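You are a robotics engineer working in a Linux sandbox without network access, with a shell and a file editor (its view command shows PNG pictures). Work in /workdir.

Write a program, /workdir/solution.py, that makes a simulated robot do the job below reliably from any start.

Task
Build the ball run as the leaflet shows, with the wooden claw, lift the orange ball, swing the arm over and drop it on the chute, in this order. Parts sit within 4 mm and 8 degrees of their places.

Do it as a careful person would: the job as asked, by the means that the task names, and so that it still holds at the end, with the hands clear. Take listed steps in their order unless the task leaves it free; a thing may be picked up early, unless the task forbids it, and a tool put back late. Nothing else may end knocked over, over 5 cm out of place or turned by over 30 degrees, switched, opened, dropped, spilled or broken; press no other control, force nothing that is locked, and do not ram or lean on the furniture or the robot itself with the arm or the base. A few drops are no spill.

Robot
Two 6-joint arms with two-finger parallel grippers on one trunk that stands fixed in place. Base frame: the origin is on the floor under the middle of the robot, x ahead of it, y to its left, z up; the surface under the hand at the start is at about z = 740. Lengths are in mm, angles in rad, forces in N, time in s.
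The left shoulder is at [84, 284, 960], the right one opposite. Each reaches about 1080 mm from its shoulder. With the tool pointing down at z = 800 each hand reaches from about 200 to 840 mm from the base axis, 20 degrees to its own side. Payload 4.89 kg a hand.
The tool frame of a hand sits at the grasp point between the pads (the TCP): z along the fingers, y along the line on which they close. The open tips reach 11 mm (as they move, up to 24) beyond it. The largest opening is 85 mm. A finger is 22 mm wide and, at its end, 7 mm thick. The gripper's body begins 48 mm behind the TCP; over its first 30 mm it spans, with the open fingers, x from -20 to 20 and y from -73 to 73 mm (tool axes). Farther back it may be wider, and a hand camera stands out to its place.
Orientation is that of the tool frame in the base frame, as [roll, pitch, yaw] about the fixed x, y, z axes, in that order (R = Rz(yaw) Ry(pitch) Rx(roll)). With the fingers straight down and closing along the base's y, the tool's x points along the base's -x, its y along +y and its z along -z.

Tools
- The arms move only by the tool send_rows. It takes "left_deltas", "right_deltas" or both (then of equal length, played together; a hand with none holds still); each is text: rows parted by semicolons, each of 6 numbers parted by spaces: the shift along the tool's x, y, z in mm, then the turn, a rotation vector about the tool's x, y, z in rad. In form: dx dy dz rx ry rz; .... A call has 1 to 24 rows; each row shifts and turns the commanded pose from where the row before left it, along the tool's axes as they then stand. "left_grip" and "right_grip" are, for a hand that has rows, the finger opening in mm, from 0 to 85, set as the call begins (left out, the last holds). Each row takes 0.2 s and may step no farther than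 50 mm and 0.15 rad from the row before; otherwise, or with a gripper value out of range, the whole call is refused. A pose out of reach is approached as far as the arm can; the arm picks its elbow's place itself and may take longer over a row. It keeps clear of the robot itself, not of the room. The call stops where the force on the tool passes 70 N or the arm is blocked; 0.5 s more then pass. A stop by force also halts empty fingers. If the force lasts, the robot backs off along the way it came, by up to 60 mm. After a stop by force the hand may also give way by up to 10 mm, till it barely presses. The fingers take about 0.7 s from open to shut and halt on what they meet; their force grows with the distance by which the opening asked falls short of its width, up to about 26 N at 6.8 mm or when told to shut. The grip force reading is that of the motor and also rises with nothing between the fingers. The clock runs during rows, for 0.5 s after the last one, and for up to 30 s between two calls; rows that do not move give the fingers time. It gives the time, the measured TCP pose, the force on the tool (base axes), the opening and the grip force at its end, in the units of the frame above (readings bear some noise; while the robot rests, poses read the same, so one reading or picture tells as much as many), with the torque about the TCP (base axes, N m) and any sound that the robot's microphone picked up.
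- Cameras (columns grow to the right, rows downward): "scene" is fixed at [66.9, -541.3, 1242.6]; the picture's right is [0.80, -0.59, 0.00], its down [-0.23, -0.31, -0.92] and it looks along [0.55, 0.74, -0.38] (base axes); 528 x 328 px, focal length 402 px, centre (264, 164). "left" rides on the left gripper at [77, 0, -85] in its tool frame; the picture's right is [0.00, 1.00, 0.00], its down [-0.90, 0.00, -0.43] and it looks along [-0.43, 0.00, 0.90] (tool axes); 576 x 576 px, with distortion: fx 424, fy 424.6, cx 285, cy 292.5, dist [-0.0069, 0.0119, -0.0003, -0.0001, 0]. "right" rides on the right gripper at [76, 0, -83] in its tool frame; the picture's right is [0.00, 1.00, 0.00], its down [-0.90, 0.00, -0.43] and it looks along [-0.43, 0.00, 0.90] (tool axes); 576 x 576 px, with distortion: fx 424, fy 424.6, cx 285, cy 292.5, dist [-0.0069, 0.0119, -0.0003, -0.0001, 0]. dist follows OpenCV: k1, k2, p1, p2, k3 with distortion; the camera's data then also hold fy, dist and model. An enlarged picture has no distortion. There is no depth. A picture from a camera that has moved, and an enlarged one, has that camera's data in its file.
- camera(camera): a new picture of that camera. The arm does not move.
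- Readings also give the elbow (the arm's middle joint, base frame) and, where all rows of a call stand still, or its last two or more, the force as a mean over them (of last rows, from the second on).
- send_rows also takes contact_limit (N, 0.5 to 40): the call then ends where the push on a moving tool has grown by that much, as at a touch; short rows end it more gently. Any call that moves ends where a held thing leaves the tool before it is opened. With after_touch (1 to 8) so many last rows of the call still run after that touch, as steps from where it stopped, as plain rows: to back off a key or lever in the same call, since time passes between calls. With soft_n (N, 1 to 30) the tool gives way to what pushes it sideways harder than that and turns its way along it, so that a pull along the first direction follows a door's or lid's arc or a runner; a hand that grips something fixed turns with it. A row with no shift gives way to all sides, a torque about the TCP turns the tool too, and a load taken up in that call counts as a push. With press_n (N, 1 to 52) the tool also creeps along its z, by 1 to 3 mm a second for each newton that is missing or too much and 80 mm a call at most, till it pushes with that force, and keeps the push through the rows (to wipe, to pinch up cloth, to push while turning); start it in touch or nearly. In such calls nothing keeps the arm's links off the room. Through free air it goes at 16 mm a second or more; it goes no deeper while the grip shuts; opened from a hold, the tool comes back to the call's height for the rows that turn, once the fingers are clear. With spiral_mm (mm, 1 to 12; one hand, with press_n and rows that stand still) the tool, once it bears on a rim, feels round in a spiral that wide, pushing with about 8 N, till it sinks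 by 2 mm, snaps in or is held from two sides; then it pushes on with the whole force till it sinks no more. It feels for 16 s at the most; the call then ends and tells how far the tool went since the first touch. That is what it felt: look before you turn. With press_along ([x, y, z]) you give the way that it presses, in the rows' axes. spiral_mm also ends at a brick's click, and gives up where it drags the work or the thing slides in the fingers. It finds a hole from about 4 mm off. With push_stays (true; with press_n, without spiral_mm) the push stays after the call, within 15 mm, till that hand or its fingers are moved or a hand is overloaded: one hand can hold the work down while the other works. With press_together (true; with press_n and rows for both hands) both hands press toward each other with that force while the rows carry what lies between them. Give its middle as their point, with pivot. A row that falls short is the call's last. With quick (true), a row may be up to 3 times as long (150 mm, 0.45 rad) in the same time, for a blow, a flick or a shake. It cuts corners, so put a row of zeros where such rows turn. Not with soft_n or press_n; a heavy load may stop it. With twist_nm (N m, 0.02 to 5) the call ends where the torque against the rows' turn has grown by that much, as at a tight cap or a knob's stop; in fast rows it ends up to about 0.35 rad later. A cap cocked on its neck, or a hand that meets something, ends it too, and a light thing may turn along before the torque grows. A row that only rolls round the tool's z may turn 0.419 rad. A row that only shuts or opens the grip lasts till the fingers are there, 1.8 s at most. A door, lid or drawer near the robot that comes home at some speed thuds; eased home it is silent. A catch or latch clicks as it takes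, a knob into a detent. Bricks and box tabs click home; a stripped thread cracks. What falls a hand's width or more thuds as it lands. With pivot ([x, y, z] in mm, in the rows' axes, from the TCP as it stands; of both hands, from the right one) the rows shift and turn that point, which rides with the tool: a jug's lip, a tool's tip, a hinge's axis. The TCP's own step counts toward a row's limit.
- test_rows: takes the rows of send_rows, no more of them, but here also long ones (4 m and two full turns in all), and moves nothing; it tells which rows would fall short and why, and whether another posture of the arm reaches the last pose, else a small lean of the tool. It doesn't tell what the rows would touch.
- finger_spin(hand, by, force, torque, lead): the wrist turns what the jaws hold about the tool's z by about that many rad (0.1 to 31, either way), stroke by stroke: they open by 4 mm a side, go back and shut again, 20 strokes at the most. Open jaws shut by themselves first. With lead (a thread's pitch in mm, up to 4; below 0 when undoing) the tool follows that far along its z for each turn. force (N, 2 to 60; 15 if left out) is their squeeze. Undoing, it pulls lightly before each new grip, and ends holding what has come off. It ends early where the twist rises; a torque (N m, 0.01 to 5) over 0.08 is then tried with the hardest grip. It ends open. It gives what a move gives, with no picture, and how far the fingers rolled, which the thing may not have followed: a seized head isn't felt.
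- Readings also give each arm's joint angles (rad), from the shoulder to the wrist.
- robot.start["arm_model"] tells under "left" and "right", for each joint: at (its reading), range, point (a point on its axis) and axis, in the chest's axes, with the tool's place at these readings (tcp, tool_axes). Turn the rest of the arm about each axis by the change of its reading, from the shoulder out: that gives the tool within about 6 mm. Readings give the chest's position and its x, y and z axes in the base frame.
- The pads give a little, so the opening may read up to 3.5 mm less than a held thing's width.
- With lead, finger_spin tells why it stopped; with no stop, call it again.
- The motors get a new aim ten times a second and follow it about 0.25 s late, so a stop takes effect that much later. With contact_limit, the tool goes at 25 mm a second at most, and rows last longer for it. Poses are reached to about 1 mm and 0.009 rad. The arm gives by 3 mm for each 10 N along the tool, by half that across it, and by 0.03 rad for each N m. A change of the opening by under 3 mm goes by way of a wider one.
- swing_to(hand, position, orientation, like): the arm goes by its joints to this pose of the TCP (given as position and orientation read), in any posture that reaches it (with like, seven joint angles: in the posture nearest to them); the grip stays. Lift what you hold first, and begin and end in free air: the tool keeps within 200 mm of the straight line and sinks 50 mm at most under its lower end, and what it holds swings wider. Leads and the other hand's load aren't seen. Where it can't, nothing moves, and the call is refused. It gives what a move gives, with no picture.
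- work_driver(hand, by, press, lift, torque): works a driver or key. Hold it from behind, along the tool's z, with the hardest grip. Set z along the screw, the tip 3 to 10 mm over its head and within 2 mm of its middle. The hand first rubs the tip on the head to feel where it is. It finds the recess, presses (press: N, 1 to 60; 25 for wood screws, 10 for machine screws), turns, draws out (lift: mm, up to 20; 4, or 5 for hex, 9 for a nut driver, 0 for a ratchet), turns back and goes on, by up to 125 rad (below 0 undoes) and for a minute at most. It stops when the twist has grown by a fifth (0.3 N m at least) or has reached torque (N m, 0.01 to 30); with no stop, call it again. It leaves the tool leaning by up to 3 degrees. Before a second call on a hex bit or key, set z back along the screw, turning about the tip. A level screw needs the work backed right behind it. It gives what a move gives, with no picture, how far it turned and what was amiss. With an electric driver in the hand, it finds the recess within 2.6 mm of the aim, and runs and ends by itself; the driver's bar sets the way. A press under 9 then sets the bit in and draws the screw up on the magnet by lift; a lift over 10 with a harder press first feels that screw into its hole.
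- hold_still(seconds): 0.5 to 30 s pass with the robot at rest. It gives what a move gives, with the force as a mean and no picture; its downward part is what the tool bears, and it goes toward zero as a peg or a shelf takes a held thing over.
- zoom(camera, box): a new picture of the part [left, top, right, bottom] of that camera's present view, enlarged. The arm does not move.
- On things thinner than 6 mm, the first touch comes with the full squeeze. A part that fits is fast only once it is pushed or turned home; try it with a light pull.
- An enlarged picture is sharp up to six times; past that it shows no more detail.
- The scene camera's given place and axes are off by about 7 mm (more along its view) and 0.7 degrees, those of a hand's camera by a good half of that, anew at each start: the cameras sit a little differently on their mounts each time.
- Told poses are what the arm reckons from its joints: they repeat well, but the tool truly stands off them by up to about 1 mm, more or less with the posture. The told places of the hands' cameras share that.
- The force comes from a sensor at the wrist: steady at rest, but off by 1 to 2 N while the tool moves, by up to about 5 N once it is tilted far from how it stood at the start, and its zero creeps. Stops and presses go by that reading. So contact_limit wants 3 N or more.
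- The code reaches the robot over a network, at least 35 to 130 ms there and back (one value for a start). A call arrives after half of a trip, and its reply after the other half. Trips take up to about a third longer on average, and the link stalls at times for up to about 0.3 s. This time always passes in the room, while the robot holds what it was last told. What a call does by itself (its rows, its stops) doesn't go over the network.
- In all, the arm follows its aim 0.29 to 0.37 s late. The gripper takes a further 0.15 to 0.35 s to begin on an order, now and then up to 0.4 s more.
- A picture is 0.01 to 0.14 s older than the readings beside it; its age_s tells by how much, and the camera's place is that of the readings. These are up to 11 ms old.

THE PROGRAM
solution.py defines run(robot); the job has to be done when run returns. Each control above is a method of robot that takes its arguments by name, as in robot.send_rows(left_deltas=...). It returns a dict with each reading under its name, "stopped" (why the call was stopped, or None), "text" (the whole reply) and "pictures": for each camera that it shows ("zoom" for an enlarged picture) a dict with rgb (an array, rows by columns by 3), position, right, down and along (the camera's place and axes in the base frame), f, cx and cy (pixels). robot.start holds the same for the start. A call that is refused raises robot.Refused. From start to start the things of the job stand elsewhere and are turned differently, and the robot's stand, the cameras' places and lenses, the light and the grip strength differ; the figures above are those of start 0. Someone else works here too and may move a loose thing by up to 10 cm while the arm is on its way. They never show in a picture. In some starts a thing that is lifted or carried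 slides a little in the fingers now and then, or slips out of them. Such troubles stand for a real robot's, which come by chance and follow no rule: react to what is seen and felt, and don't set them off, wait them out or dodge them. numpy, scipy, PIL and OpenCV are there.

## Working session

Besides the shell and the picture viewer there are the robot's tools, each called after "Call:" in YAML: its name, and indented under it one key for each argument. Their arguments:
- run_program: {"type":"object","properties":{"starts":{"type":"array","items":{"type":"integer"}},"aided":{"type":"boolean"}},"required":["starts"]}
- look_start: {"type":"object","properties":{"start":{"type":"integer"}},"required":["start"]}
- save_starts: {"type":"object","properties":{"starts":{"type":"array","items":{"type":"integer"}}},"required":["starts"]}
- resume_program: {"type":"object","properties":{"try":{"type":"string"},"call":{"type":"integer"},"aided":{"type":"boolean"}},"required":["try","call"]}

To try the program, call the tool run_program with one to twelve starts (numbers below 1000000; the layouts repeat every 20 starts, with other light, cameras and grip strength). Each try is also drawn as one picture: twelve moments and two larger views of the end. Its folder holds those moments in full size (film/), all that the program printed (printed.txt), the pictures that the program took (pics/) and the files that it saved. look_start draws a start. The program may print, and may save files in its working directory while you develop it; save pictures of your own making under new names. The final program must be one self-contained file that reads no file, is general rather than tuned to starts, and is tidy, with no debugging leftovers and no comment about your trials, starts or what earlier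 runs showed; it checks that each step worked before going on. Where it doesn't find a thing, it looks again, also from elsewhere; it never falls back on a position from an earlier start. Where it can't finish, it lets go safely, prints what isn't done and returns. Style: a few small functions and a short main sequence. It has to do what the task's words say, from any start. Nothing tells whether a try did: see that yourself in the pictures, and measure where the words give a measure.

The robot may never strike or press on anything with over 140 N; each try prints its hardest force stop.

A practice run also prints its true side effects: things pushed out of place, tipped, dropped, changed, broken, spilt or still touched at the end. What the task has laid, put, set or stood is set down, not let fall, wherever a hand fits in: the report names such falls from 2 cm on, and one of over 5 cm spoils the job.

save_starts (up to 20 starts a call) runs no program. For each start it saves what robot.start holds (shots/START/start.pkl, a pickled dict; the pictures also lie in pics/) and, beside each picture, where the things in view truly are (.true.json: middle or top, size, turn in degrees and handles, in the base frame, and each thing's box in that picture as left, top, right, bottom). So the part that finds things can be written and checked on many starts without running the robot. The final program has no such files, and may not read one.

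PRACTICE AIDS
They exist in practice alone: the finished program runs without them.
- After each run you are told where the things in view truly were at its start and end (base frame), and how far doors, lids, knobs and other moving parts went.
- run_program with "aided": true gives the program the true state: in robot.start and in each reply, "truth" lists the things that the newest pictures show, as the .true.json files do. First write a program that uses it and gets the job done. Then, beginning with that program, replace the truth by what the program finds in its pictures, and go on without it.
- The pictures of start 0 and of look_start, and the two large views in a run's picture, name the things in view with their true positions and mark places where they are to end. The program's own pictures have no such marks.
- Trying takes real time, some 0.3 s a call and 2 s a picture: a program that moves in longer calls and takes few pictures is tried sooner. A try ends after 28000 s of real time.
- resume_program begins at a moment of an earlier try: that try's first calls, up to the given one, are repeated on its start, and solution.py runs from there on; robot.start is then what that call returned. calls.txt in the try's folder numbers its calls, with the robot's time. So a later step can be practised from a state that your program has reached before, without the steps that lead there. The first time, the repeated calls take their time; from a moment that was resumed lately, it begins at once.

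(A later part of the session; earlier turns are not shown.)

Call:
run_program:
  starts: [0,21,42,43,44,46,47,48,51,52]
  aided: true

```text
start 0: the program ran to its end; ended at 799 s after 480 calls; force stops 0; side effects: none; picture: runs/013_start0/film.png
truly, at the start (base frame, mm): tall trestle middle [580.0, -155.0, 802.0], turned 0.0 degrees; middle trestle middle [580.0, -210.0, 797.0], turned 0.0 degrees; short trestle middle [580.0, -100.0, 793.0], turned 0.0 degrees; long card chute middle [545.0, 4.0, 772.0], turned -162.0 degrees; cloth tape roll middle [546.0, 426.0, 778.0], turned 159.0 degrees; green backstop middle [580.0, -265.0, 803.0], turned 0.0 degrees; wooden claw middle [598.0, 249.0, 910.0], turned to 0.0 degrees (shut 0.0, open 22.0); orange ball middle [565.0, 280.0, 804.0], turned 90.0 degrees; claw finger middle [583.0, 298.0, 910.0], turned to 0.0 degrees (shut 0.0, open 22.0); arm boom middle [695.0, 280.0, 905.0], turned to 34.8 degrees (shut 0.0, open 35.0); orange t-shirt middle [912.0, 501.0, 1085.0], its own corners (two of the hem, then the upper outer ends) [[885.0, 543.0, 1051.0], [922.0, 504.0, 1051.0], [888.0, 392.0, 1051.0], [878.0, 470.0, 1051.0]], the middle of its top edge [897.0, 479.0, 1120.0], 16% lying open; arm turret middle [735.0, 280.0, 796.0], turned to 0.0 degrees (shut 0.0, open 90.0); purple t-shirt middle [918.0, -250.0, 1085.0], its own corners (two of the hem, then the upper outer ends) [[969.0, -261.0, 1052.0], [963.0, -224.0, 1051.0], [891.0, -191.0, 1051.0], [924.0, -362.0, 1057.0]], the middle of its top edge [869.0, -263.0, 1051.0], 17% lying open
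truly, at the end (base frame, mm): tall trestle middle [735.0, 115.0, 803.0], turned 0.0 degrees; middle trestle middle [735.0, 45.0, 798.0], turned 0.0 degrees; short trestle middle [735.0, -25.0, 793.0], turned 0.0 degrees; long card chute middle [735.0, 38.0, 838.0], turned -90.0 degrees; cloth tape roll middle [735.0, -96.0, 787.0], turned 123.0 degrees; green backstop middle [736.0, -156.0, 804.0], turned 0.0 degrees; wooden claw middle [768.0, 145.0, 896.0], turned to 21.3 degrees (shut 0.0, open 22.0); orange ball middle [750.0, -110.0, 784.0], turned -126.0 degrees; claw finger middle [704.0, 128.0, 896.0], turned to 21.3 degrees (shut 0.0, open 22.0); arm boom middle [734.0, 236.0, 902.0], turned to 30.5 degrees (shut 0.0, open 35.0); arm deck middle [660.0, 80.0, 765.0], turned -90.0 degrees; purple t-shirt middle [918.0, -250.0, 1085.0], its own corners (two of the hem, then the upper outer ends) [[969.0, -261.0, 1052.0], [963.0, -224.0, 1051.0], [891.0, -191.0, 1051.0], [924.0, -362.0, 1057.0]], the middle of its top edge [869.0, -263.0, 1051.0], 17% lying open; arm turret middle [735.0, 280.0, 796.0], turned to 88.7 degrees (shut 0.0, open 90.0); course plate middle [735.0, -10.0, 761.0], turned -90.0 degrees; ball run leaflet middle [935.0, 80.0, 873.0], turned -90.0 degrees
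truly, parts that move: wooden claw turns from 0 (shut) to 22 (open) degrees: 0 at the start, 0 to 22 on the way, 21.3 at the end; claw finger turns from 0 (shut) to 22 (open) degrees: 0 at the start, 0 to 22 on the way, 21.3 at the end; arm boom turns from 0 (shut) to 35 (open) degrees: 34.8 at the start, 1.2 to 34.8 on the way, 30.5 at the end; arm turret turns from 0 (shut) to 90 (open) degrees: 0 at the start, 0 to 89.8 on the way, 88.7 at the end

start 21: the program ran to its end; ended at 735 s after 418 calls; force stops 0; side effects: none; picture: runs/013_start21/film.png
truly, at the start (base frame, mm): tall trestle middle [680.0, -355.0, 802.0], turned 0.0 degrees; middle trestle middle [680.0, -410.0, 797.0], turned 0.0 degrees; short trestle middle [680.0, -300.0, 793.0], turned 0.0 degrees; long card chute middle [680.0, -173.0, 773.0], turned 87.0 degrees; cloth tape roll middle [565.0, 15.0, 772.0], turned -163.0 degrees; green backstop middle [680.0, -465.0, 803.0], turned 0.0 degrees; wooden claw middle [698.0, 50.0, 910.0], turned to 0.0 degrees (shut 0.0, open 22.0); orange ball middle [665.0, 80.0, 804.0], turned 90.0 degrees; claw finger middle [683.0, 98.0, 910.0], turned to 0.0 degrees (shut 0.0, open 22.0); arm boom middle [795.0, 80.0, 905.0], turned to 34.8 degrees (shut 0.0, open 35.0)
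truly, at the end (base frame, mm): tall trestle middle [834.0, -86.0, 803.0], turned 0.0 degrees; middle trestle middle [835.0, -156.0, 798.0], turned 0.0 degrees; short trestle middle [835.0, -226.0, 793.0], turned 0.0 degrees; long card chute middle [835.0, -163.0, 838.0], turned -90.0 degrees; cloth tape roll middle [837.0, -296.0, 787.0], turned 132.0 degrees; green backstop middle [835.0, -357.0, 804.0], turned 0.0 degrees; wooden claw middle [870.0, -57.0, 888.0], turned to 17.9 degrees (shut 0.0, open 22.0); orange ball middle [816.0, -301.0, 784.0], turned 86.0 degrees; claw finger middle [808.0, -76.0, 888.0], turned to 17.9 degrees (shut 0.0, open 22.0); arm boom middle [835.0, 33.0, 900.0], turned to 27.1 degrees (shut 0.0, open 35.0); arm deck middle [760.0, -120.0, 765.0], turned -90.0 degrees; purple t-shirt middle [1018.0, -450.0, 1085.0], its own corners (two of the hem, then the upper outer ends) [[1069.0, -461.0, 1052.0], [1063.0, -424.0, 1051.0], [991.0, -391.0, 1051.0], [1024.0, -561.0, 1057.0]], the middle of its top edge [970.0, -463.0, 1051.0], 17% lying open; arm turret middle [835.0, 80.0, 796.0], turned to 90.0 degrees (shut 0.0, open 90.0); course plate middle [835.0, -211.0, 761.0], turned -90.0 degrees; ball run leaflet middle [1035.0, -120.0, 873.0], turned -90.0 degrees
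truly, parts that move: wooden claw turns from 0 (shut) to 22 (open) degrees: 0 at the start, 0 to 19.2 on the way, 17.9 at the end; claw finger turns from 0 (shut) to 22 (open) degrees: 0 at the start, 0 to 19.2 on the way, 17.9 at the end; arm boom turns from 0 (shut) to 35 (open) degrees: 34.8 at the start, 1.4 to 34.8 on the way, 27.1 at the end; arm turret turns from 0 (shut) to 90 (open) degrees: 0 at the start, 0 to 90 on the way, 90 at the end

start 42: the program ran to its end; ended at 685 s after 394 calls; force stops 0; side effects: none; picture: runs/013_start42/film.png
truly, at the start (base frame, mm): tall trestle middle [680.0, -255.0, 802.0], turned 0.0 degrees; middle trestle middle [680.0, -310.0, 797.0], turned 0.0 degrees; short trestle middle [680.0, -200.0, 793.0], turned 0.0 degrees; long card chute middle [698.0, -79.0, 773.0], turned 110.0 degrees; cloth tape roll middle [736.0, 326.0, 778.0], turned -144.0 degrees; green backstop middle [680.0, -365.0, 803.0], turned 0.0 degrees; wooden claw middle [698.0, 149.0, 910.0], turned to 0.0 degrees (shut 0.0, open 22.0); orange ball middle [665.0, 180.0, 804.0], turned 90.0 degrees; claw finger middle [683.0, 198.0, 910.0], turned to 0.0 degrees (shut 0.0, open 22.0); arm boom middle [795.0, 180.0, 905.0], turned to 34.8 degrees (shut 0.0, open 35.0); arm turret middle [835.0, 180.0, 796.0], turned to 0.0 degrees (shut 0.0, open 90.0); course plate middle [835.0, -110.0, 761.0], turned -90.0 degrees; arm deck middle [760.0, -20.0, 765.0], turned -90.0 degrees; orange t-shirt middle [1012.0, 401.0, 1085.0], its own corners (two of the hem, then the upper outer ends) [[985.0, 443.0, 1051.0], [1022.0, 404.0, 1051.0], [988.0, 292.0, 1051.0], [978.0, 370.0, 1051.0]], the middle of its top edge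 [997.0, 379.0, 1120.0], 16% lying open
truly, at the end (base frame, mm): tall trestle middle [834.0, 14.0, 803.0], turned 0.0 degrees; middle trestle middle [835.0, -56.0, 798.0], turned 0.0 degrees; short trestle middle [835.0, -126.0, 793.0], turned 0.0 degrees; long card chute middle [834.0, -63.0, 838.0], turned -90.0 degrees; cloth tape roll middle [835.0, -195.0, 787.0], turned 106.0 degrees; green backstop middle [835.0, -257.0, 804.0], turned 1.0 degrees; wooden claw middle [866.0, 47.0, 903.0], turned to 22.0 degrees (shut 0.0, open 22.0); orange ball middle [823.0, -205.0, 784.0], turned 103.0 degrees; claw finger middle [801.0, 31.0, 905.0], turned to 22.0 degrees (shut 0.0, open 22.0); arm boom middle [833.0, 139.0, 905.0], turned to 33.7 degrees (shut 0.0, open 35.0); arm deck middle [760.0, -20.0, 765.0], turned -90.0 degrees; purple t-shirt middle [1018.0, -350.0, 1085.0], its own corners (two of the hem, then the upper outer ends) [[1069.0, -361.0, 1052.0], [1063.0, -324.0, 1051.0], [991.0, -291.0, 1051.0], [1024.0, -462.0, 1057.0]], the middle of its top edge [969.0, -363.0, 1051.0], 17% lying open; arm turret middle [835.0, 180.0, 796.0], turned to 87.9 degrees (shut 0.0, open 90.0); course plate middle [835.0, -111.0, 761.0], turned -90.0 degrees; ball run leaflet middle [1035.0, -20.0, 873.0], turned -90.0 degrees
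truly, parts that move: wooden claw turns from 0 (shut) to 22 (open) degrees: 0 at the start, 0 to 22 on the way, 22 at the end; claw finger turns from 0 (shut) to 22 (open) degrees: 0 at the start, 0 to 22 on the way, 22 at the end; arm boom turns from 0 (shut) to 35 (open) degrees: 34.8 at the start, 0.7 to 34.8 on the way, 33.7 at the end; arm turret turns from 0 (shut) to 90 (open) degrees: 0 at the start, 0 to 90 on the way, 87.9 at the end

start 43: the program ran to its end; ended at 637 s after 397 calls; force stops 0; side effects: none; picture: runs/013_start43/film.png
truly, at the start (base frame, mm): tall trestle middle [580.0, -205.0, 802.0], turned 0.0 degrees; middle trestle middle [580.0, -260.0, 797.0], turned 0.0 degrees; short trestle middle [580.0, -150.0, 793.0], turned 0.0 degrees; long card chute middle [596.0, 66.0, 771.0], turned 89.0 degrees; cloth tape roll middle [551.0, 442.0, 776.0], turned -85.0 degrees; green backstop middle [580.0, -315.0, 803.0], turned 0.0 degrees; wooden claw middle [598.0, 199.0, 910.0], turned to 0.0 degrees (shut 0.0, open 22.0); orange ball middle [565.0, 230.0, 804.0], turned 90.0 degrees; claw finger middle [583.0, 248.0, 910.0], turned to 0.0 degrees (shut 0.0, open 22.0); arm boom middle [695.0, 230.0, 905.0], turned to 34.8 degrees (shut 0.0, open 35.0); orange t-shirt middle [912.0, 451.0, 1085.0], its own corners (two of the hem, then the upper outer ends) [[885.0, 493.0, 1051.0], [922.0, 454.0, 1051.0], [888.0, 342.0, 1051.0], [878.0, 420.0, 1051.0]], the middle of its top edge [897.0, 429.0, 1120.0], 16% lying open; arm turret middle [735.0, 230.0, 796.0], turned to 0.0 degrees (shut 0.0, open 90.0); purple t-shirt middle [918.0, -300.0, 1085.0], its own corners (two of the hem, then the upper outer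 ends) [[969.0, -311.0, 1052.0], [963.0, -274.0, 1051.0], [891.0, -241.0, 1051.0], [924.0, -412.0, 1057.0]], the middle of its top edge [869.0, -313.0, 1051.0], 17% lying open; course plate middle [735.0, -60.0, 761.0], turned -90.0 degrees; arm deck middle [660.0, 30.0, 765.0], turned -90.0 degrees
truly, at the end (base frame, mm): tall trestle middle [734.0, 66.0, 803.0], turned 0.0 degrees; middle trestle middle [734.0, -4.0, 798.0], turned 0.0 degrees; short trestle middle [734.0, -74.0, 793.0], turned 0.0 degrees; long card chute middle [596.0, 66.0, 771.0], turned 89.0 degrees; cloth tape roll middle [735.0, -145.0, 787.0], turned -38.0 degrees; green backstop middle [734.0, -205.0, 804.0], turned 0.0 degrees; wooden claw middle [597.0, 199.0, 908.0], turned to 0.5 degrees (shut 0.0, open 22.0); orange ball middle [565.0, 230.0, 804.0], turned 90.0 degrees; claw finger middle [582.0, 248.0, 907.0], turned to 0.5 degrees (shut 0.0, open 22.0); arm deck middle [660.0, 30.0, 765.0], turned -90.0 degrees; arm boom middle [694.0, 230.0, 905.0], turned to 33.9 degrees (shut 0.0, open 35.0); arm turret middle [735.0, 230.0, 796.0], turned to 0.0 degrees (shut 0.0, open 90.0); course plate middle [734.0, -59.0, 761.0], turned -90.0 degrees; ball run leaflet middle [936.0, 36.0, 873.0], turned -89.0 degrees
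truly, parts that move: wooden claw turns from 0 (shut) to 22 (open) degrees: 0 at the start, 0 to 0.5 on the way, 0.5 at the end; claw finger turns from 0 (shut) to 22 (open) degrees: 0 at the start, 0 to 0.5 on the way, 0.5 at the end; arm boom turns from 0 (shut) to 35 (open) degrees: 34.8 at the start, 33.9 to 34.8 on the way, 33.9 at the end; arm turret turns from 0 (shut) to 90 (open) degrees: 0 at the start, 0 to 0 on the way, 0 at the end
the chute would not go into its place

start 44: the program ran to its end; ended at 746 s after 436 calls; force stops 0; side effects: none; picture: runs/013_start44/film.png
truly, at the start (base frame, mm): tall trestle middle [580.0, -255.0, 802.0], turned 0.0 degrees; middle trestle middle [580.0, -310.0, 797.0], turned 0.0 degrees; short trestle middle [580.0, -200.0, 793.0], turned 0.0 degrees; long card chute middle [571.0, 45.0, 772.0], turned -84.0 degrees; cloth tape roll middle [482.0, 297.0, 774.0], turned -73.0 degrees; green backstop middle [580.0, -365.0, 803.0], turned 0.0 degrees; wooden claw middle [598.0, 149.0, 910.0], turned to 0.0 degrees (shut 0.0, open 22.0); orange ball middle [565.0, 180.0, 804.0], turned 90.0 degrees; claw finger middle [583.0, 198.0, 910.0], turned to 0.0 degrees (shut 0.0, open 22.0); arm boom middle [695.0, 180.0, 905.0], turned to 34.8 degrees (shut 0.0, open 35.0); purple t-shirt middle [918.0, -350.0, 1085.0], its own corners (two of the hem, then the upper outer ends) [[969.0, -361.0, 1052.0], [963.0, -324.0, 1051.0], [891.0, -291.0, 1051.0], [924.0, -462.0, 1057.0]], the middle of its top edge [869.0, -363.0, 1051.0], 17% lying open; arm turret middle [735.0, 180.0, 796.0], turned to 0.0 degrees (shut 0.0, open 90.0); course plate middle [735.0, -110.0, 761.0], turned -90.0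 degrees; arm deck middle [660.0, -20.0, 765.0], turned -90.0 degrees
truly, at the end (base frame, mm): tall trestle middle [734.0, 16.0, 803.0], turned 0.0 degrees; middle trestle middle [734.0, -54.0, 798.0], turned -1.0 degrees; short trestle middle [734.0, -124.0, 793.0], turned 0.0 degrees; long card chute middle [577.0, 45.0, 772.0], turned -84.0 degrees; cloth tape roll middle [734.0, -195.0, 787.0], turned -170.0 degrees; green backstop middle [734.0, -255.0, 804.0], turned 0.0 degrees; wooden claw middle [597.0, 149.0, 906.0], turned to 0.8 degrees (shut 0.0, open 22.0); orange ball middle [565.0, 180.0, 804.0], turned 90.0 degrees; arm deck middle [660.0, -20.0, 765.0], turned -90.0 degrees; claw finger middle [581.0, 198.0, 906.0], turned to 0.8 degrees (shut 0.0, open 22.0); arm boom middle [693.0, 180.0, 904.0], turned to 33.4 degrees (shut 0.0, open 35.0); arm turret middle [735.0, 180.0, 796.0], turned to 0.0 degrees (shut 0.0, open 90.0); course plate middle [734.0, -109.0, 761.0], turned -90.0 degrees; ball run leaflet middle [935.0, -20.0, 873.0], turned -90.0 degrees
truly, parts that move: wooden claw turns from 0 (shut) to 22 (open) degrees: 0 at the start, 0 to 0.8 on the way, 0.8 at the end; claw finger turns from 0 (shut) to 22 (open) degrees: 0 at the start, 0 to 0.8 on the way, 0.8 at the end; arm boom turns from 0 (shut) to 35 (open) degrees: 34.8 at the start, 33.4 to 34.8 on the way, 33.4 at the end; arm turret turns from 0 (shut) to 90 (open) degrees: 0 at the start, 0 to 0 on the way, 0 at the end
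the chute would not go into its place

start 46: the program ran to its end; ended at 729 s after 419 calls; force stops 0; side effects: none; picture: runs/013_start46/film.png
truly, at the start (base frame, mm): tall trestle middle [530.0, -205.0, 802.0], turned 0.0 degrees; middle trestle middle [530.0, -260.0, 797.0], turned 0.0 degrees; short trestle middle [530.0, -150.0, 793.0], turned 0.0 degrees; long card chute middle [537.0, 80.0, 773.0], turned -99.0 degrees; cloth tape roll middle [556.0, 391.0, 778.0], turned 160.0 degrees; green backstop middle [530.0, -315.0, 803.0], turned 0.0 degrees; wooden claw middle [548.0, 199.0, 910.0], turned to 0.0 degrees (shut 0.0, open 22.0); orange ball middle [515.0, 230.0, 804.0], turned 90.0 degrees; claw finger middle [533.0, 248.0, 910.0], turned to 0.0 degrees (shut 0.0, open 22.0); arm boom middle [645.0, 230.0, 905.0], turned to 34.8 degrees (shut 0.0, open 35.0); arm turret middle [685.0, 230.0, 796.0], turned to 0.0 degrees (shut 0.0, open 90.0); orange t-shirt middle [862.0, 451.0, 1085.0], its own corners (two of the hem, then the upper outer ends) [[835.0, 493.0, 1051.0], [872.0, 454.0, 1051.0], [838.0, 342.0, 1051.0], [828.0, 420.0, 1051.0]], the middle of its top edge [847.0, 429.0, 1120.0], 16% lying open; course plate middle [685.0, -60.0, 761.0], turned -90.0 degrees; arm deck middle [610.0, 30.0, 765.0], turned -90.0 degrees
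truly, at the end (base frame, mm): tall trestle middle [685.0, 64.0, 803.0], turned 0.0 degrees; middle trestle middle [685.0, -6.0, 798.0], turned 0.0 degrees; short trestle middle [685.0, -76.0, 793.0], turned 0.0 degrees; long card chute middle [686.0, -12.0, 838.0], turned -90.0 degrees; cloth tape roll middle [683.0, -145.0, 787.0], turned 134.0 degrees; green backstop middle [684.0, -207.0, 804.0], turned 0.0 degrees; wooden claw middle [720.0, 96.0, 897.0], turned to 21.4 degrees (shut 0.0, open 22.0); orange ball middle [668.0, -147.0, 784.0], turned 51.0 degrees; claw finger middle [657.0, 78.0, 898.0], turned to 21.4 degrees (shut 0.0, open 22.0); arm boom middle [685.0, 186.0, 903.0], turned to 31.0 degrees (shut 0.0, open 35.0); arm deck middle [610.0, 30.0, 765.0], turned -90.0 degrees; purple t-shirt middle [868.0, -300.0, 1085.0], its own corners (two of the hem, then the upper outer ends) [[919.0, -311.0, 1052.0], [913.0, -274.0, 1051.0], [841.0, -241.0, 1051.0], [874.0, -412.0, 1057.0]], the middle of its top edge [819.0, -313.0, 1051.0], 17% lying open; arm turret middle [685.0, 230.0, 796.0], turned to 90.0 degrees (shut 0.0, open 90.0); course plate middle [685.0, -61.0, 761.0], turned -90.0 degrees; ball run leaflet middle [885.0, 30.0, 873.0], turned -90.0 degrees
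truly, parts that move: wooden claw turns from 0 (shut) to 22 (open) degrees: 0 at the start, 0 to 21.4 on the way, 21.4 at the end; claw finger turns from 0 (shut) to 22 (open) degrees: 0 at the start, 0 to 21.4 on the way, 21.4 at the end; arm boom turns from 0 (shut) to 35 (open) degrees: 34.8 at the start, 0.6 to 34.8 on the way, 31 at the end; arm turret turns from 0 (shut) to 90 (open) degrees: 0 at the start, 0 to 90 on the way, 90 at the end

start 47: the program ran to its end; ended at 699 s after 391 calls; force stops 0; side effects: none; picture: runs/013_start47/film.png
truly, at the start (base frame, mm): tall trestle middle [730.0, -305.0, 802.0], turned 0.0 degrees; middle trestle middle [730.0, -360.0, 797.0], turned 0.0 degrees; short trestle middle [730.0, -250.0, 793.0], turned 0.0 degrees; long card chute middle [761.0, -40.0, 772.0], turned -96.0 degrees; cloth tape roll middle [696.0, 277.0, 778.0], turned -122.0 degrees; green backstop middle [730.0, -415.0, 803.0], turned 0.0 degrees; wooden claw middle [748.0, 99.0, 910.0], turned to 0.0 degrees (shut 0.0, open 22.0); orange ball middle [715.0, 130.0, 804.0], turned 90.0 degrees; claw finger middle [733.0, 148.0, 910.0], turned to 0.0 degrees (shut 0.0, open 22.0); arm boom middle [845.0, 130.0, 905.0], turned to 34.8 degrees (shut 0.0, open 35.0)
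truly, at the end (base frame, mm): tall trestle middle [885.0, -35.0, 803.0], turned 0.0 degrees; middle trestle middle [885.0, -104.0, 798.0], turned 0.0 degrees; short trestle middle [885.0, -174.0, 793.0], turned 0.0 degrees; long card chute middle [885.0, -113.0, 837.0], turned -90.0 degrees; cloth tape roll middle [885.0, -243.0, 787.0], turned 147.0 degrees; green backstop middle [886.0, -305.0, 804.0], turned 0.0 degrees; wooden claw middle [920.0, -3.0, 897.0], turned to 21.5 degrees (shut 0.0, open 22.0); orange ball middle [873.0, -260.0, 784.0], turned -3.0 degrees; claw finger middle [857.0, -22.0, 898.0], turned to 21.5 degrees (shut 0.0, open 22.0); arm boom middle [885.0, 87.0, 903.0], turned to 31.2 degrees (shut 0.0, open 35.0); arm deck middle [810.0, -70.0, 765.0], turned -90.0 degrees; purple t-shirt middle [1068.0, -400.0, 1085.0], its own corners (two of the hem, then the upper outer ends) [[1119.0, -411.0, 1052.0], [1113.0, -374.0, 1051.0], [1041.0, -341.0, 1051.0], [1074.0, -512.0, 1057.0]], the middle of its top edge [1019.0, -413.0, 1051.0], 17% lying open; arm turret middle [885.0, 130.0, 796.0], turned to 90.0 degrees (shut 0.0, open 90.0); course plate middle [885.0, -159.0, 761.0], turned -90.0 degrees; ball run leaflet middle [1085.0, -70.0, 873.0], turned -90.0 degrees
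truly, parts that move: wooden claw turns from 0 (shut) to 22 (open) degrees: 0 at the start, 0 to 21.6 on the way, 21.5 at the end; claw finger turns from 0 (shut) to 22 (open) degrees: 0 at the start, 0 to 21.6 on the way, 21.5 at the end; arm boom turns from 0 (shut) to 35 (open) degrees: 34.8 at the start, 0.9 to 34.8 on the way, 31.2 at the end; arm turret turns from 0 (shut) to 90 (open) degrees: 0 at the start, 0 to 90 on the way, 90 at the end

start 48: the program ran to its end; ended at 1093 s after 574 calls; force stops 0; side effects: none; picture: runs/013_start48/film.png
truly, at the start (base frame, mm): tall trestle middle [680.0, -155.0, 802.0], turned 0.0 degrees; middle trestle middle [680.0, -210.0, 797.0], turned 0.0 degrees; short trestle middle [680.0, -100.0, 793.0], turned 0.0 degrees; long card chute middle [626.0, 110.0, 769.0], turned -6.0 degrees; cloth tape roll middle [764.0, 437.0, 778.0], turned 46.0 degrees; green backstop middle [680.0, -265.0, 803.0], turned 0.0 degrees; wooden claw middle [698.0, 249.0, 910.0], turned to 0.0 degrees (shut 0.0, open 22.0); orange ball middle [665.0, 280.0, 804.0], turned 90.0 degrees; claw finger middle [683.0, 298.0, 910.0], turned to 0.0 degrees (shut 0.0, open 22.0); arm boom middle [795.0, 280.0, 905.0], turned to 34.8 degrees (shut 0.0, open 35.0); arm turret middle [835.0, 280.0, 796.0], turned to 0.0 degrees (shut 0.0, open 90.0); orange t-shirt middle [1012.0, 501.0, 1085.0], its own corners (two of the hem, then the upper outer ends) [[985.0, 543.0, 1051.0], [1022.0, 504.0, 1051.0], [988.0, 392.0, 1051.0], [978.0, 470.0, 1051.0]], the middle of its top edge [997.0, 479.0, 1120.0], 16% lying open
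truly, at the end (base frame, mm): tall trestle middle [841.0, 177.0, 768.0], turned -48.0 degrees; middle trestle middle [680.0, -210.0, 797.0], turned 0.0 degrees; short trestle middle [680.0, -100.0, 793.0], turned 0.0 degrees; long card chute middle [626.0, 110.0, 769.0], turned -6.0 degrees; cloth tape roll middle [764.0, 437.0, 778.0], turned 46.0 degrees; green backstop middle [680.0, -265.0, 803.0], turned 0.0 degrees; wooden claw middle [698.0, 249.0, 910.0], turned to 0.0 degrees (shut 0.0, open 22.0); orange ball middle [665.0, 280.0, 804.0], turned 90.0 degrees; claw finger middle [683.0, 298.0, 910.0], turned to 0.0 degrees (shut 0.0, open 22.0); arm boom middle [795.0, 280.0, 905.0], turned to 34.8 degrees (shut 0.0, open 35.0); arm turret middle [835.0, 280.0, 796.0], turned to 0.0 degrees (shut 0.0, open 90.0); course plate middle [835.0, -10.0, 761.0], turned -90.0 degrees; purple t-shirt middle [1018.0, -250.0, 1085.0], its own corners (two of the hem, then the upper outer ends) [[1069.0, -261.0, 1052.0], [1063.0, -224.0, 1051.0], [991.0, -191.0, 1051.0], [1024.0, -362.0, 1057.0]], the middle of its top edge [969.0, -263.0, 1051.0], 17% lying open; arm deck middle [760.0, 80.0, 765.0], turned -90.0 degrees; orange t-shirt middle [1012.0, 501.0, 1085.0], its own corners (two of the hem, then the upper outer ends) [[985.0, 543.0, 1051.0], [1022.0, 504.0, 1051.0], [988.0, 392.0, 1051.0], [978.0, 470.0, 1051.0]], the middle of its top edge [997.0, 479.0, 1120.0], 16% lying open; ball run leaflet middle [1035.0, 80.0, 873.0], turned -90.0 degrees
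truly, parts that move: wooden claw turns from 0 (shut) to 22 (open) degrees: 0 at the start, 0 to 0 on the way, 0 at the end; claw finger turns from 0 (shut) to 22 (open) degrees: 0 at the start, 0 to 0 on the way, 0 at the end; arm boom turns from 0 (shut) to 35 (open) degrees: 34.8 at the start, 34.8 to 34.8 on the way, 34.8 at the end; arm turret turns from 0 (shut) to 90 (open) degrees: 0 at the start, 0 to 0 on the way, 0 at the end
the tall trestle would not go into its place

start 51: the program ran to its end; ended at 693 s after 399 calls; force stops 0; side effects: none; picture: runs/013_start51/film.png
truly, at the start (base frame, mm): tall trestle middle [580.0, -255.0, 802.0], turned 0.0 degrees; middle trestle middle [580.0, -310.0, 797.0], turned 0.0 degrees; short trestle middle [580.0, -200.0, 793.0], turned 0.0 degrees; long card chute middle [479.0, 179.0, 759.0], turned -87.0 degrees; cloth tape roll middle [608.0, 312.0, 778.0], turned 8.0 degrees; green backstop middle [580.0, -365.0, 803.0], turned 0.0 degrees; wooden claw middle [598.0, 149.0, 910.0], turned to 0.0 degrees (shut 0.0, open 22.0); orange ball middle [565.0, 180.0, 804.0], turned 90.0 degrees; claw finger middle [583.0, 198.0, 910.0], turned to 0.0 degrees (shut 0.0, open 22.0); arm boom middle [695.0, 180.0, 905.0], turned to 34.8 degrees (shut 0.0, open 35.0); purple t-shirt middle [918.0, -350.0, 1085.0], its own corners (two of the hem, then the upper outer ends) [[969.0, -361.0, 1052.0], [963.0, -324.0, 1051.0], [891.0, -291.0, 1051.0], [924.0, -461.0, 1057.0]], the middle of its top edge [870.0, -363.0, 1051.0], 17% lying open; arm turret middle [735.0, 180.0, 796.0], turned to 0.0 degrees (shut 0.0, open 90.0); orange t-shirt middle [912.0, 401.0, 1085.0], its own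 corners (two of the hem, then the upper outer ends) [[885.0, 443.0, 1051.0], [922.0, 404.0, 1051.0], [888.0, 292.0, 1051.0], [878.0, 370.0, 1051.0]], the middle of its top edge [897.0, 379.0, 1120.0], 16% lying open; course plate middle [735.0, -110.0, 761.0], turned -90.0 degrees; arm deck middle [660.0, -20.0, 765.0], turned -90.0 degrees
truly, at the end (base frame, mm): tall trestle middle [735.0, 15.0, 803.0], turned 0.0 degrees; middle trestle middle [735.0, -54.0, 798.0], turned 0.0 degrees; short trestle middle [735.0, -125.0, 793.0], turned 0.0 degrees; long card chute middle [735.0, -63.0, 838.0], turned -90.0 degrees; cloth tape roll middle [735.0, -195.0, 787.0], turned 63.0 degrees; green backstop middle [734.0, -255.0, 804.0], turned 0.0 degrees; wooden claw middle [770.0, 48.0, 901.0], turned to 21.1 degrees (shut 0.0, open 22.0); orange ball middle [721.0, -195.0, 784.0], turned 48.0 degrees; claw finger middle [706.0, 29.0, 902.0], turned to 21.1 degrees (shut 0.0, open 22.0); arm boom middle [735.0, 138.0, 904.0], turned to 32.6 degrees (shut 0.0, open 35.0); arm deck middle [660.0, -20.0, 765.0], turned -90.0 degrees; purple t-shirt middle [918.0, -350.0, 1085.0], its own corners (two of the hem, then the upper outer ends) [[969.0, -361.0, 1052.0], [963.0, -324.0, 1051.0], [891.0, -291.0, 1051.0], [924.0, -461.0, 1057.0]], the middle of its top edge [870.0, -363.0, 1051.0], 17% lying open; arm turret middle [735.0, 180.0, 796.0], turned to 89.6 degrees (shut 0.0, open 90.0); course plate middle [735.0, -110.0, 761.0], turned -90.0 degrees; ball run leaflet middle [935.0, -20.0, 873.0], turned -90.0 degrees
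truly, parts that move: wooden claw turns from 0 (shut) to 22 (open) degrees: 0 at the start, 0 to 22 on the way, 21.1 at the end; claw finger turns from 0 (shut) to 22 (open) degrees: 0 at the start, 0 to 22 on the way, 21.1 at the end; arm boom turns from 0 (shut) to 35 (open) degrees: 34.8 at the start, 0 to 34.8 on the way, 32.6 at the end; arm turret turns from 0 (shut) to 90 (open) degrees: 0 at the start, 0 to 90 on the way, 89.6 at the end

start 52: the program ran to its end; ended at 812 s after 465 calls; force stops 0; side effects: pp ball is still touched; picture: runs/013_start52/film.png
truly, at the start (base frame, mm): tall trestle middle [530.0, -255.0, 802.0], turned 0.0 degrees; middle trestle middle [530.0, -310.0, 797.0], turned 0.0 degrees; short trestle middle [530.0, -200.0, 793.0], turned 0.0 degrees; long card chute middle [539.0, -89.0, 773.0], turned -125.0 degrees; cloth tape roll middle [492.0, 393.0, 775.0], turned -157.0 degrees; green backstop middle [530.0, -365.0, 803.0], turned 0.0 degrees; wooden claw middle [548.0, 149.0, 910.0], turned to 0.0 degrees (shut 0.0, open 22.0); orange ball middle [515.0, 180.0, 804.0], turned 90.0 degrees; claw finger middle [533.0, 198.0, 910.0], turned to 0.0 degrees (shut 0.0, open 22.0); arm boom middle [645.0, 180.0, 905.0], turned to 34.8 degrees (shut 0.0, open 35.0); arm turret middle [685.0, 180.0, 796.0], turned to 0.0 degrees (shut 0.0, open 90.0); course plate middle [685.0, -110.0, 761.0], turned -90.0 degrees; purple t-shirt middle [868.0, -350.0, 1085.0], its own corners (two of the hem, then the upper outer ends) [[919.0, -361.0, 1052.0], [913.0, -324.0, 1051.0], [841.0, -291.0, 1051.0], [874.0, -462.0, 1057.0]], the middle of its top edge [819.0, -363.0, 1051.0], 17% lying open;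 arm deck middle [610.0, -20.0, 765.0], turned -90.0 degrees
truly, at the end (base frame, mm): tall trestle middle [684.0, 14.0, 803.0], turned 0.0 degrees; middle trestle middle [684.0, -56.0, 798.0], turned 0.0 degrees; short trestle middle [684.0, -126.0, 793.0], turned 0.0 degrees; long card chute middle [684.0, -62.0, 838.0], turned -90.0 degrees; cloth tape roll middle [685.0, -195.0, 787.0], turned -178.0 degrees; green backstop middle [684.0, -257.0, 804.0], turned 0.0 degrees; wooden claw middle [551.0, 129.0, 901.0], turned to 0.1 degrees (shut 0.0, open 22.0); orange ball middle [176.0, -152.0, 754.0], turned -16.0 degrees; claw finger middle [528.0, 174.0, 900.0], turned to 0.1 degrees (shut 0.0, open 22.0); arm boom middle [642.0, 173.0, 903.0], turned to 31.2 degrees (shut 0.0, open 35.0); orange t-shirt middle [862.0, 401.0, 1085.0], its own corners (two of the hem, then the upper outer ends) [[835.0, 443.0, 1051.0], [872.0, 404.0, 1051.0], [838.0, 292.0, 1051.0], [828.0, 370.0, 1051.0]], the middle of its top edge [847.0, 379.0, 1120.0], 16% lying open; arm turret middle [685.0, 180.0, 796.0], turned to 8.6 degrees (shut 0.0, open 90.0); arm deck middle [610.0, -20.0, 765.0], turned -90.0 degrees; course plate middle [684.0, -111.0, 761.0], turned -90.0 degrees
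truly, parts that move: wooden claw turns from 0 (shut) to 22 (open) degrees: 0 at the start, 0 to 18.3 on the way, 0.1 at the end; claw finger turns from 0 (shut) to 22 (open) degrees: 0 at the start, 0 to 18.3 on the way, 0.1 at the end; arm boom turns from 0 (shut) to 35 (open) degrees: 34.8 at the start, 0 to 34.8 on the way, 31.2 at the end; arm turret turns from 0 (shut) to 90 (open) degrees: 0 at the start, 0 to 8.7 on the way, 8.6 at the end
the ball is not in the claw
```

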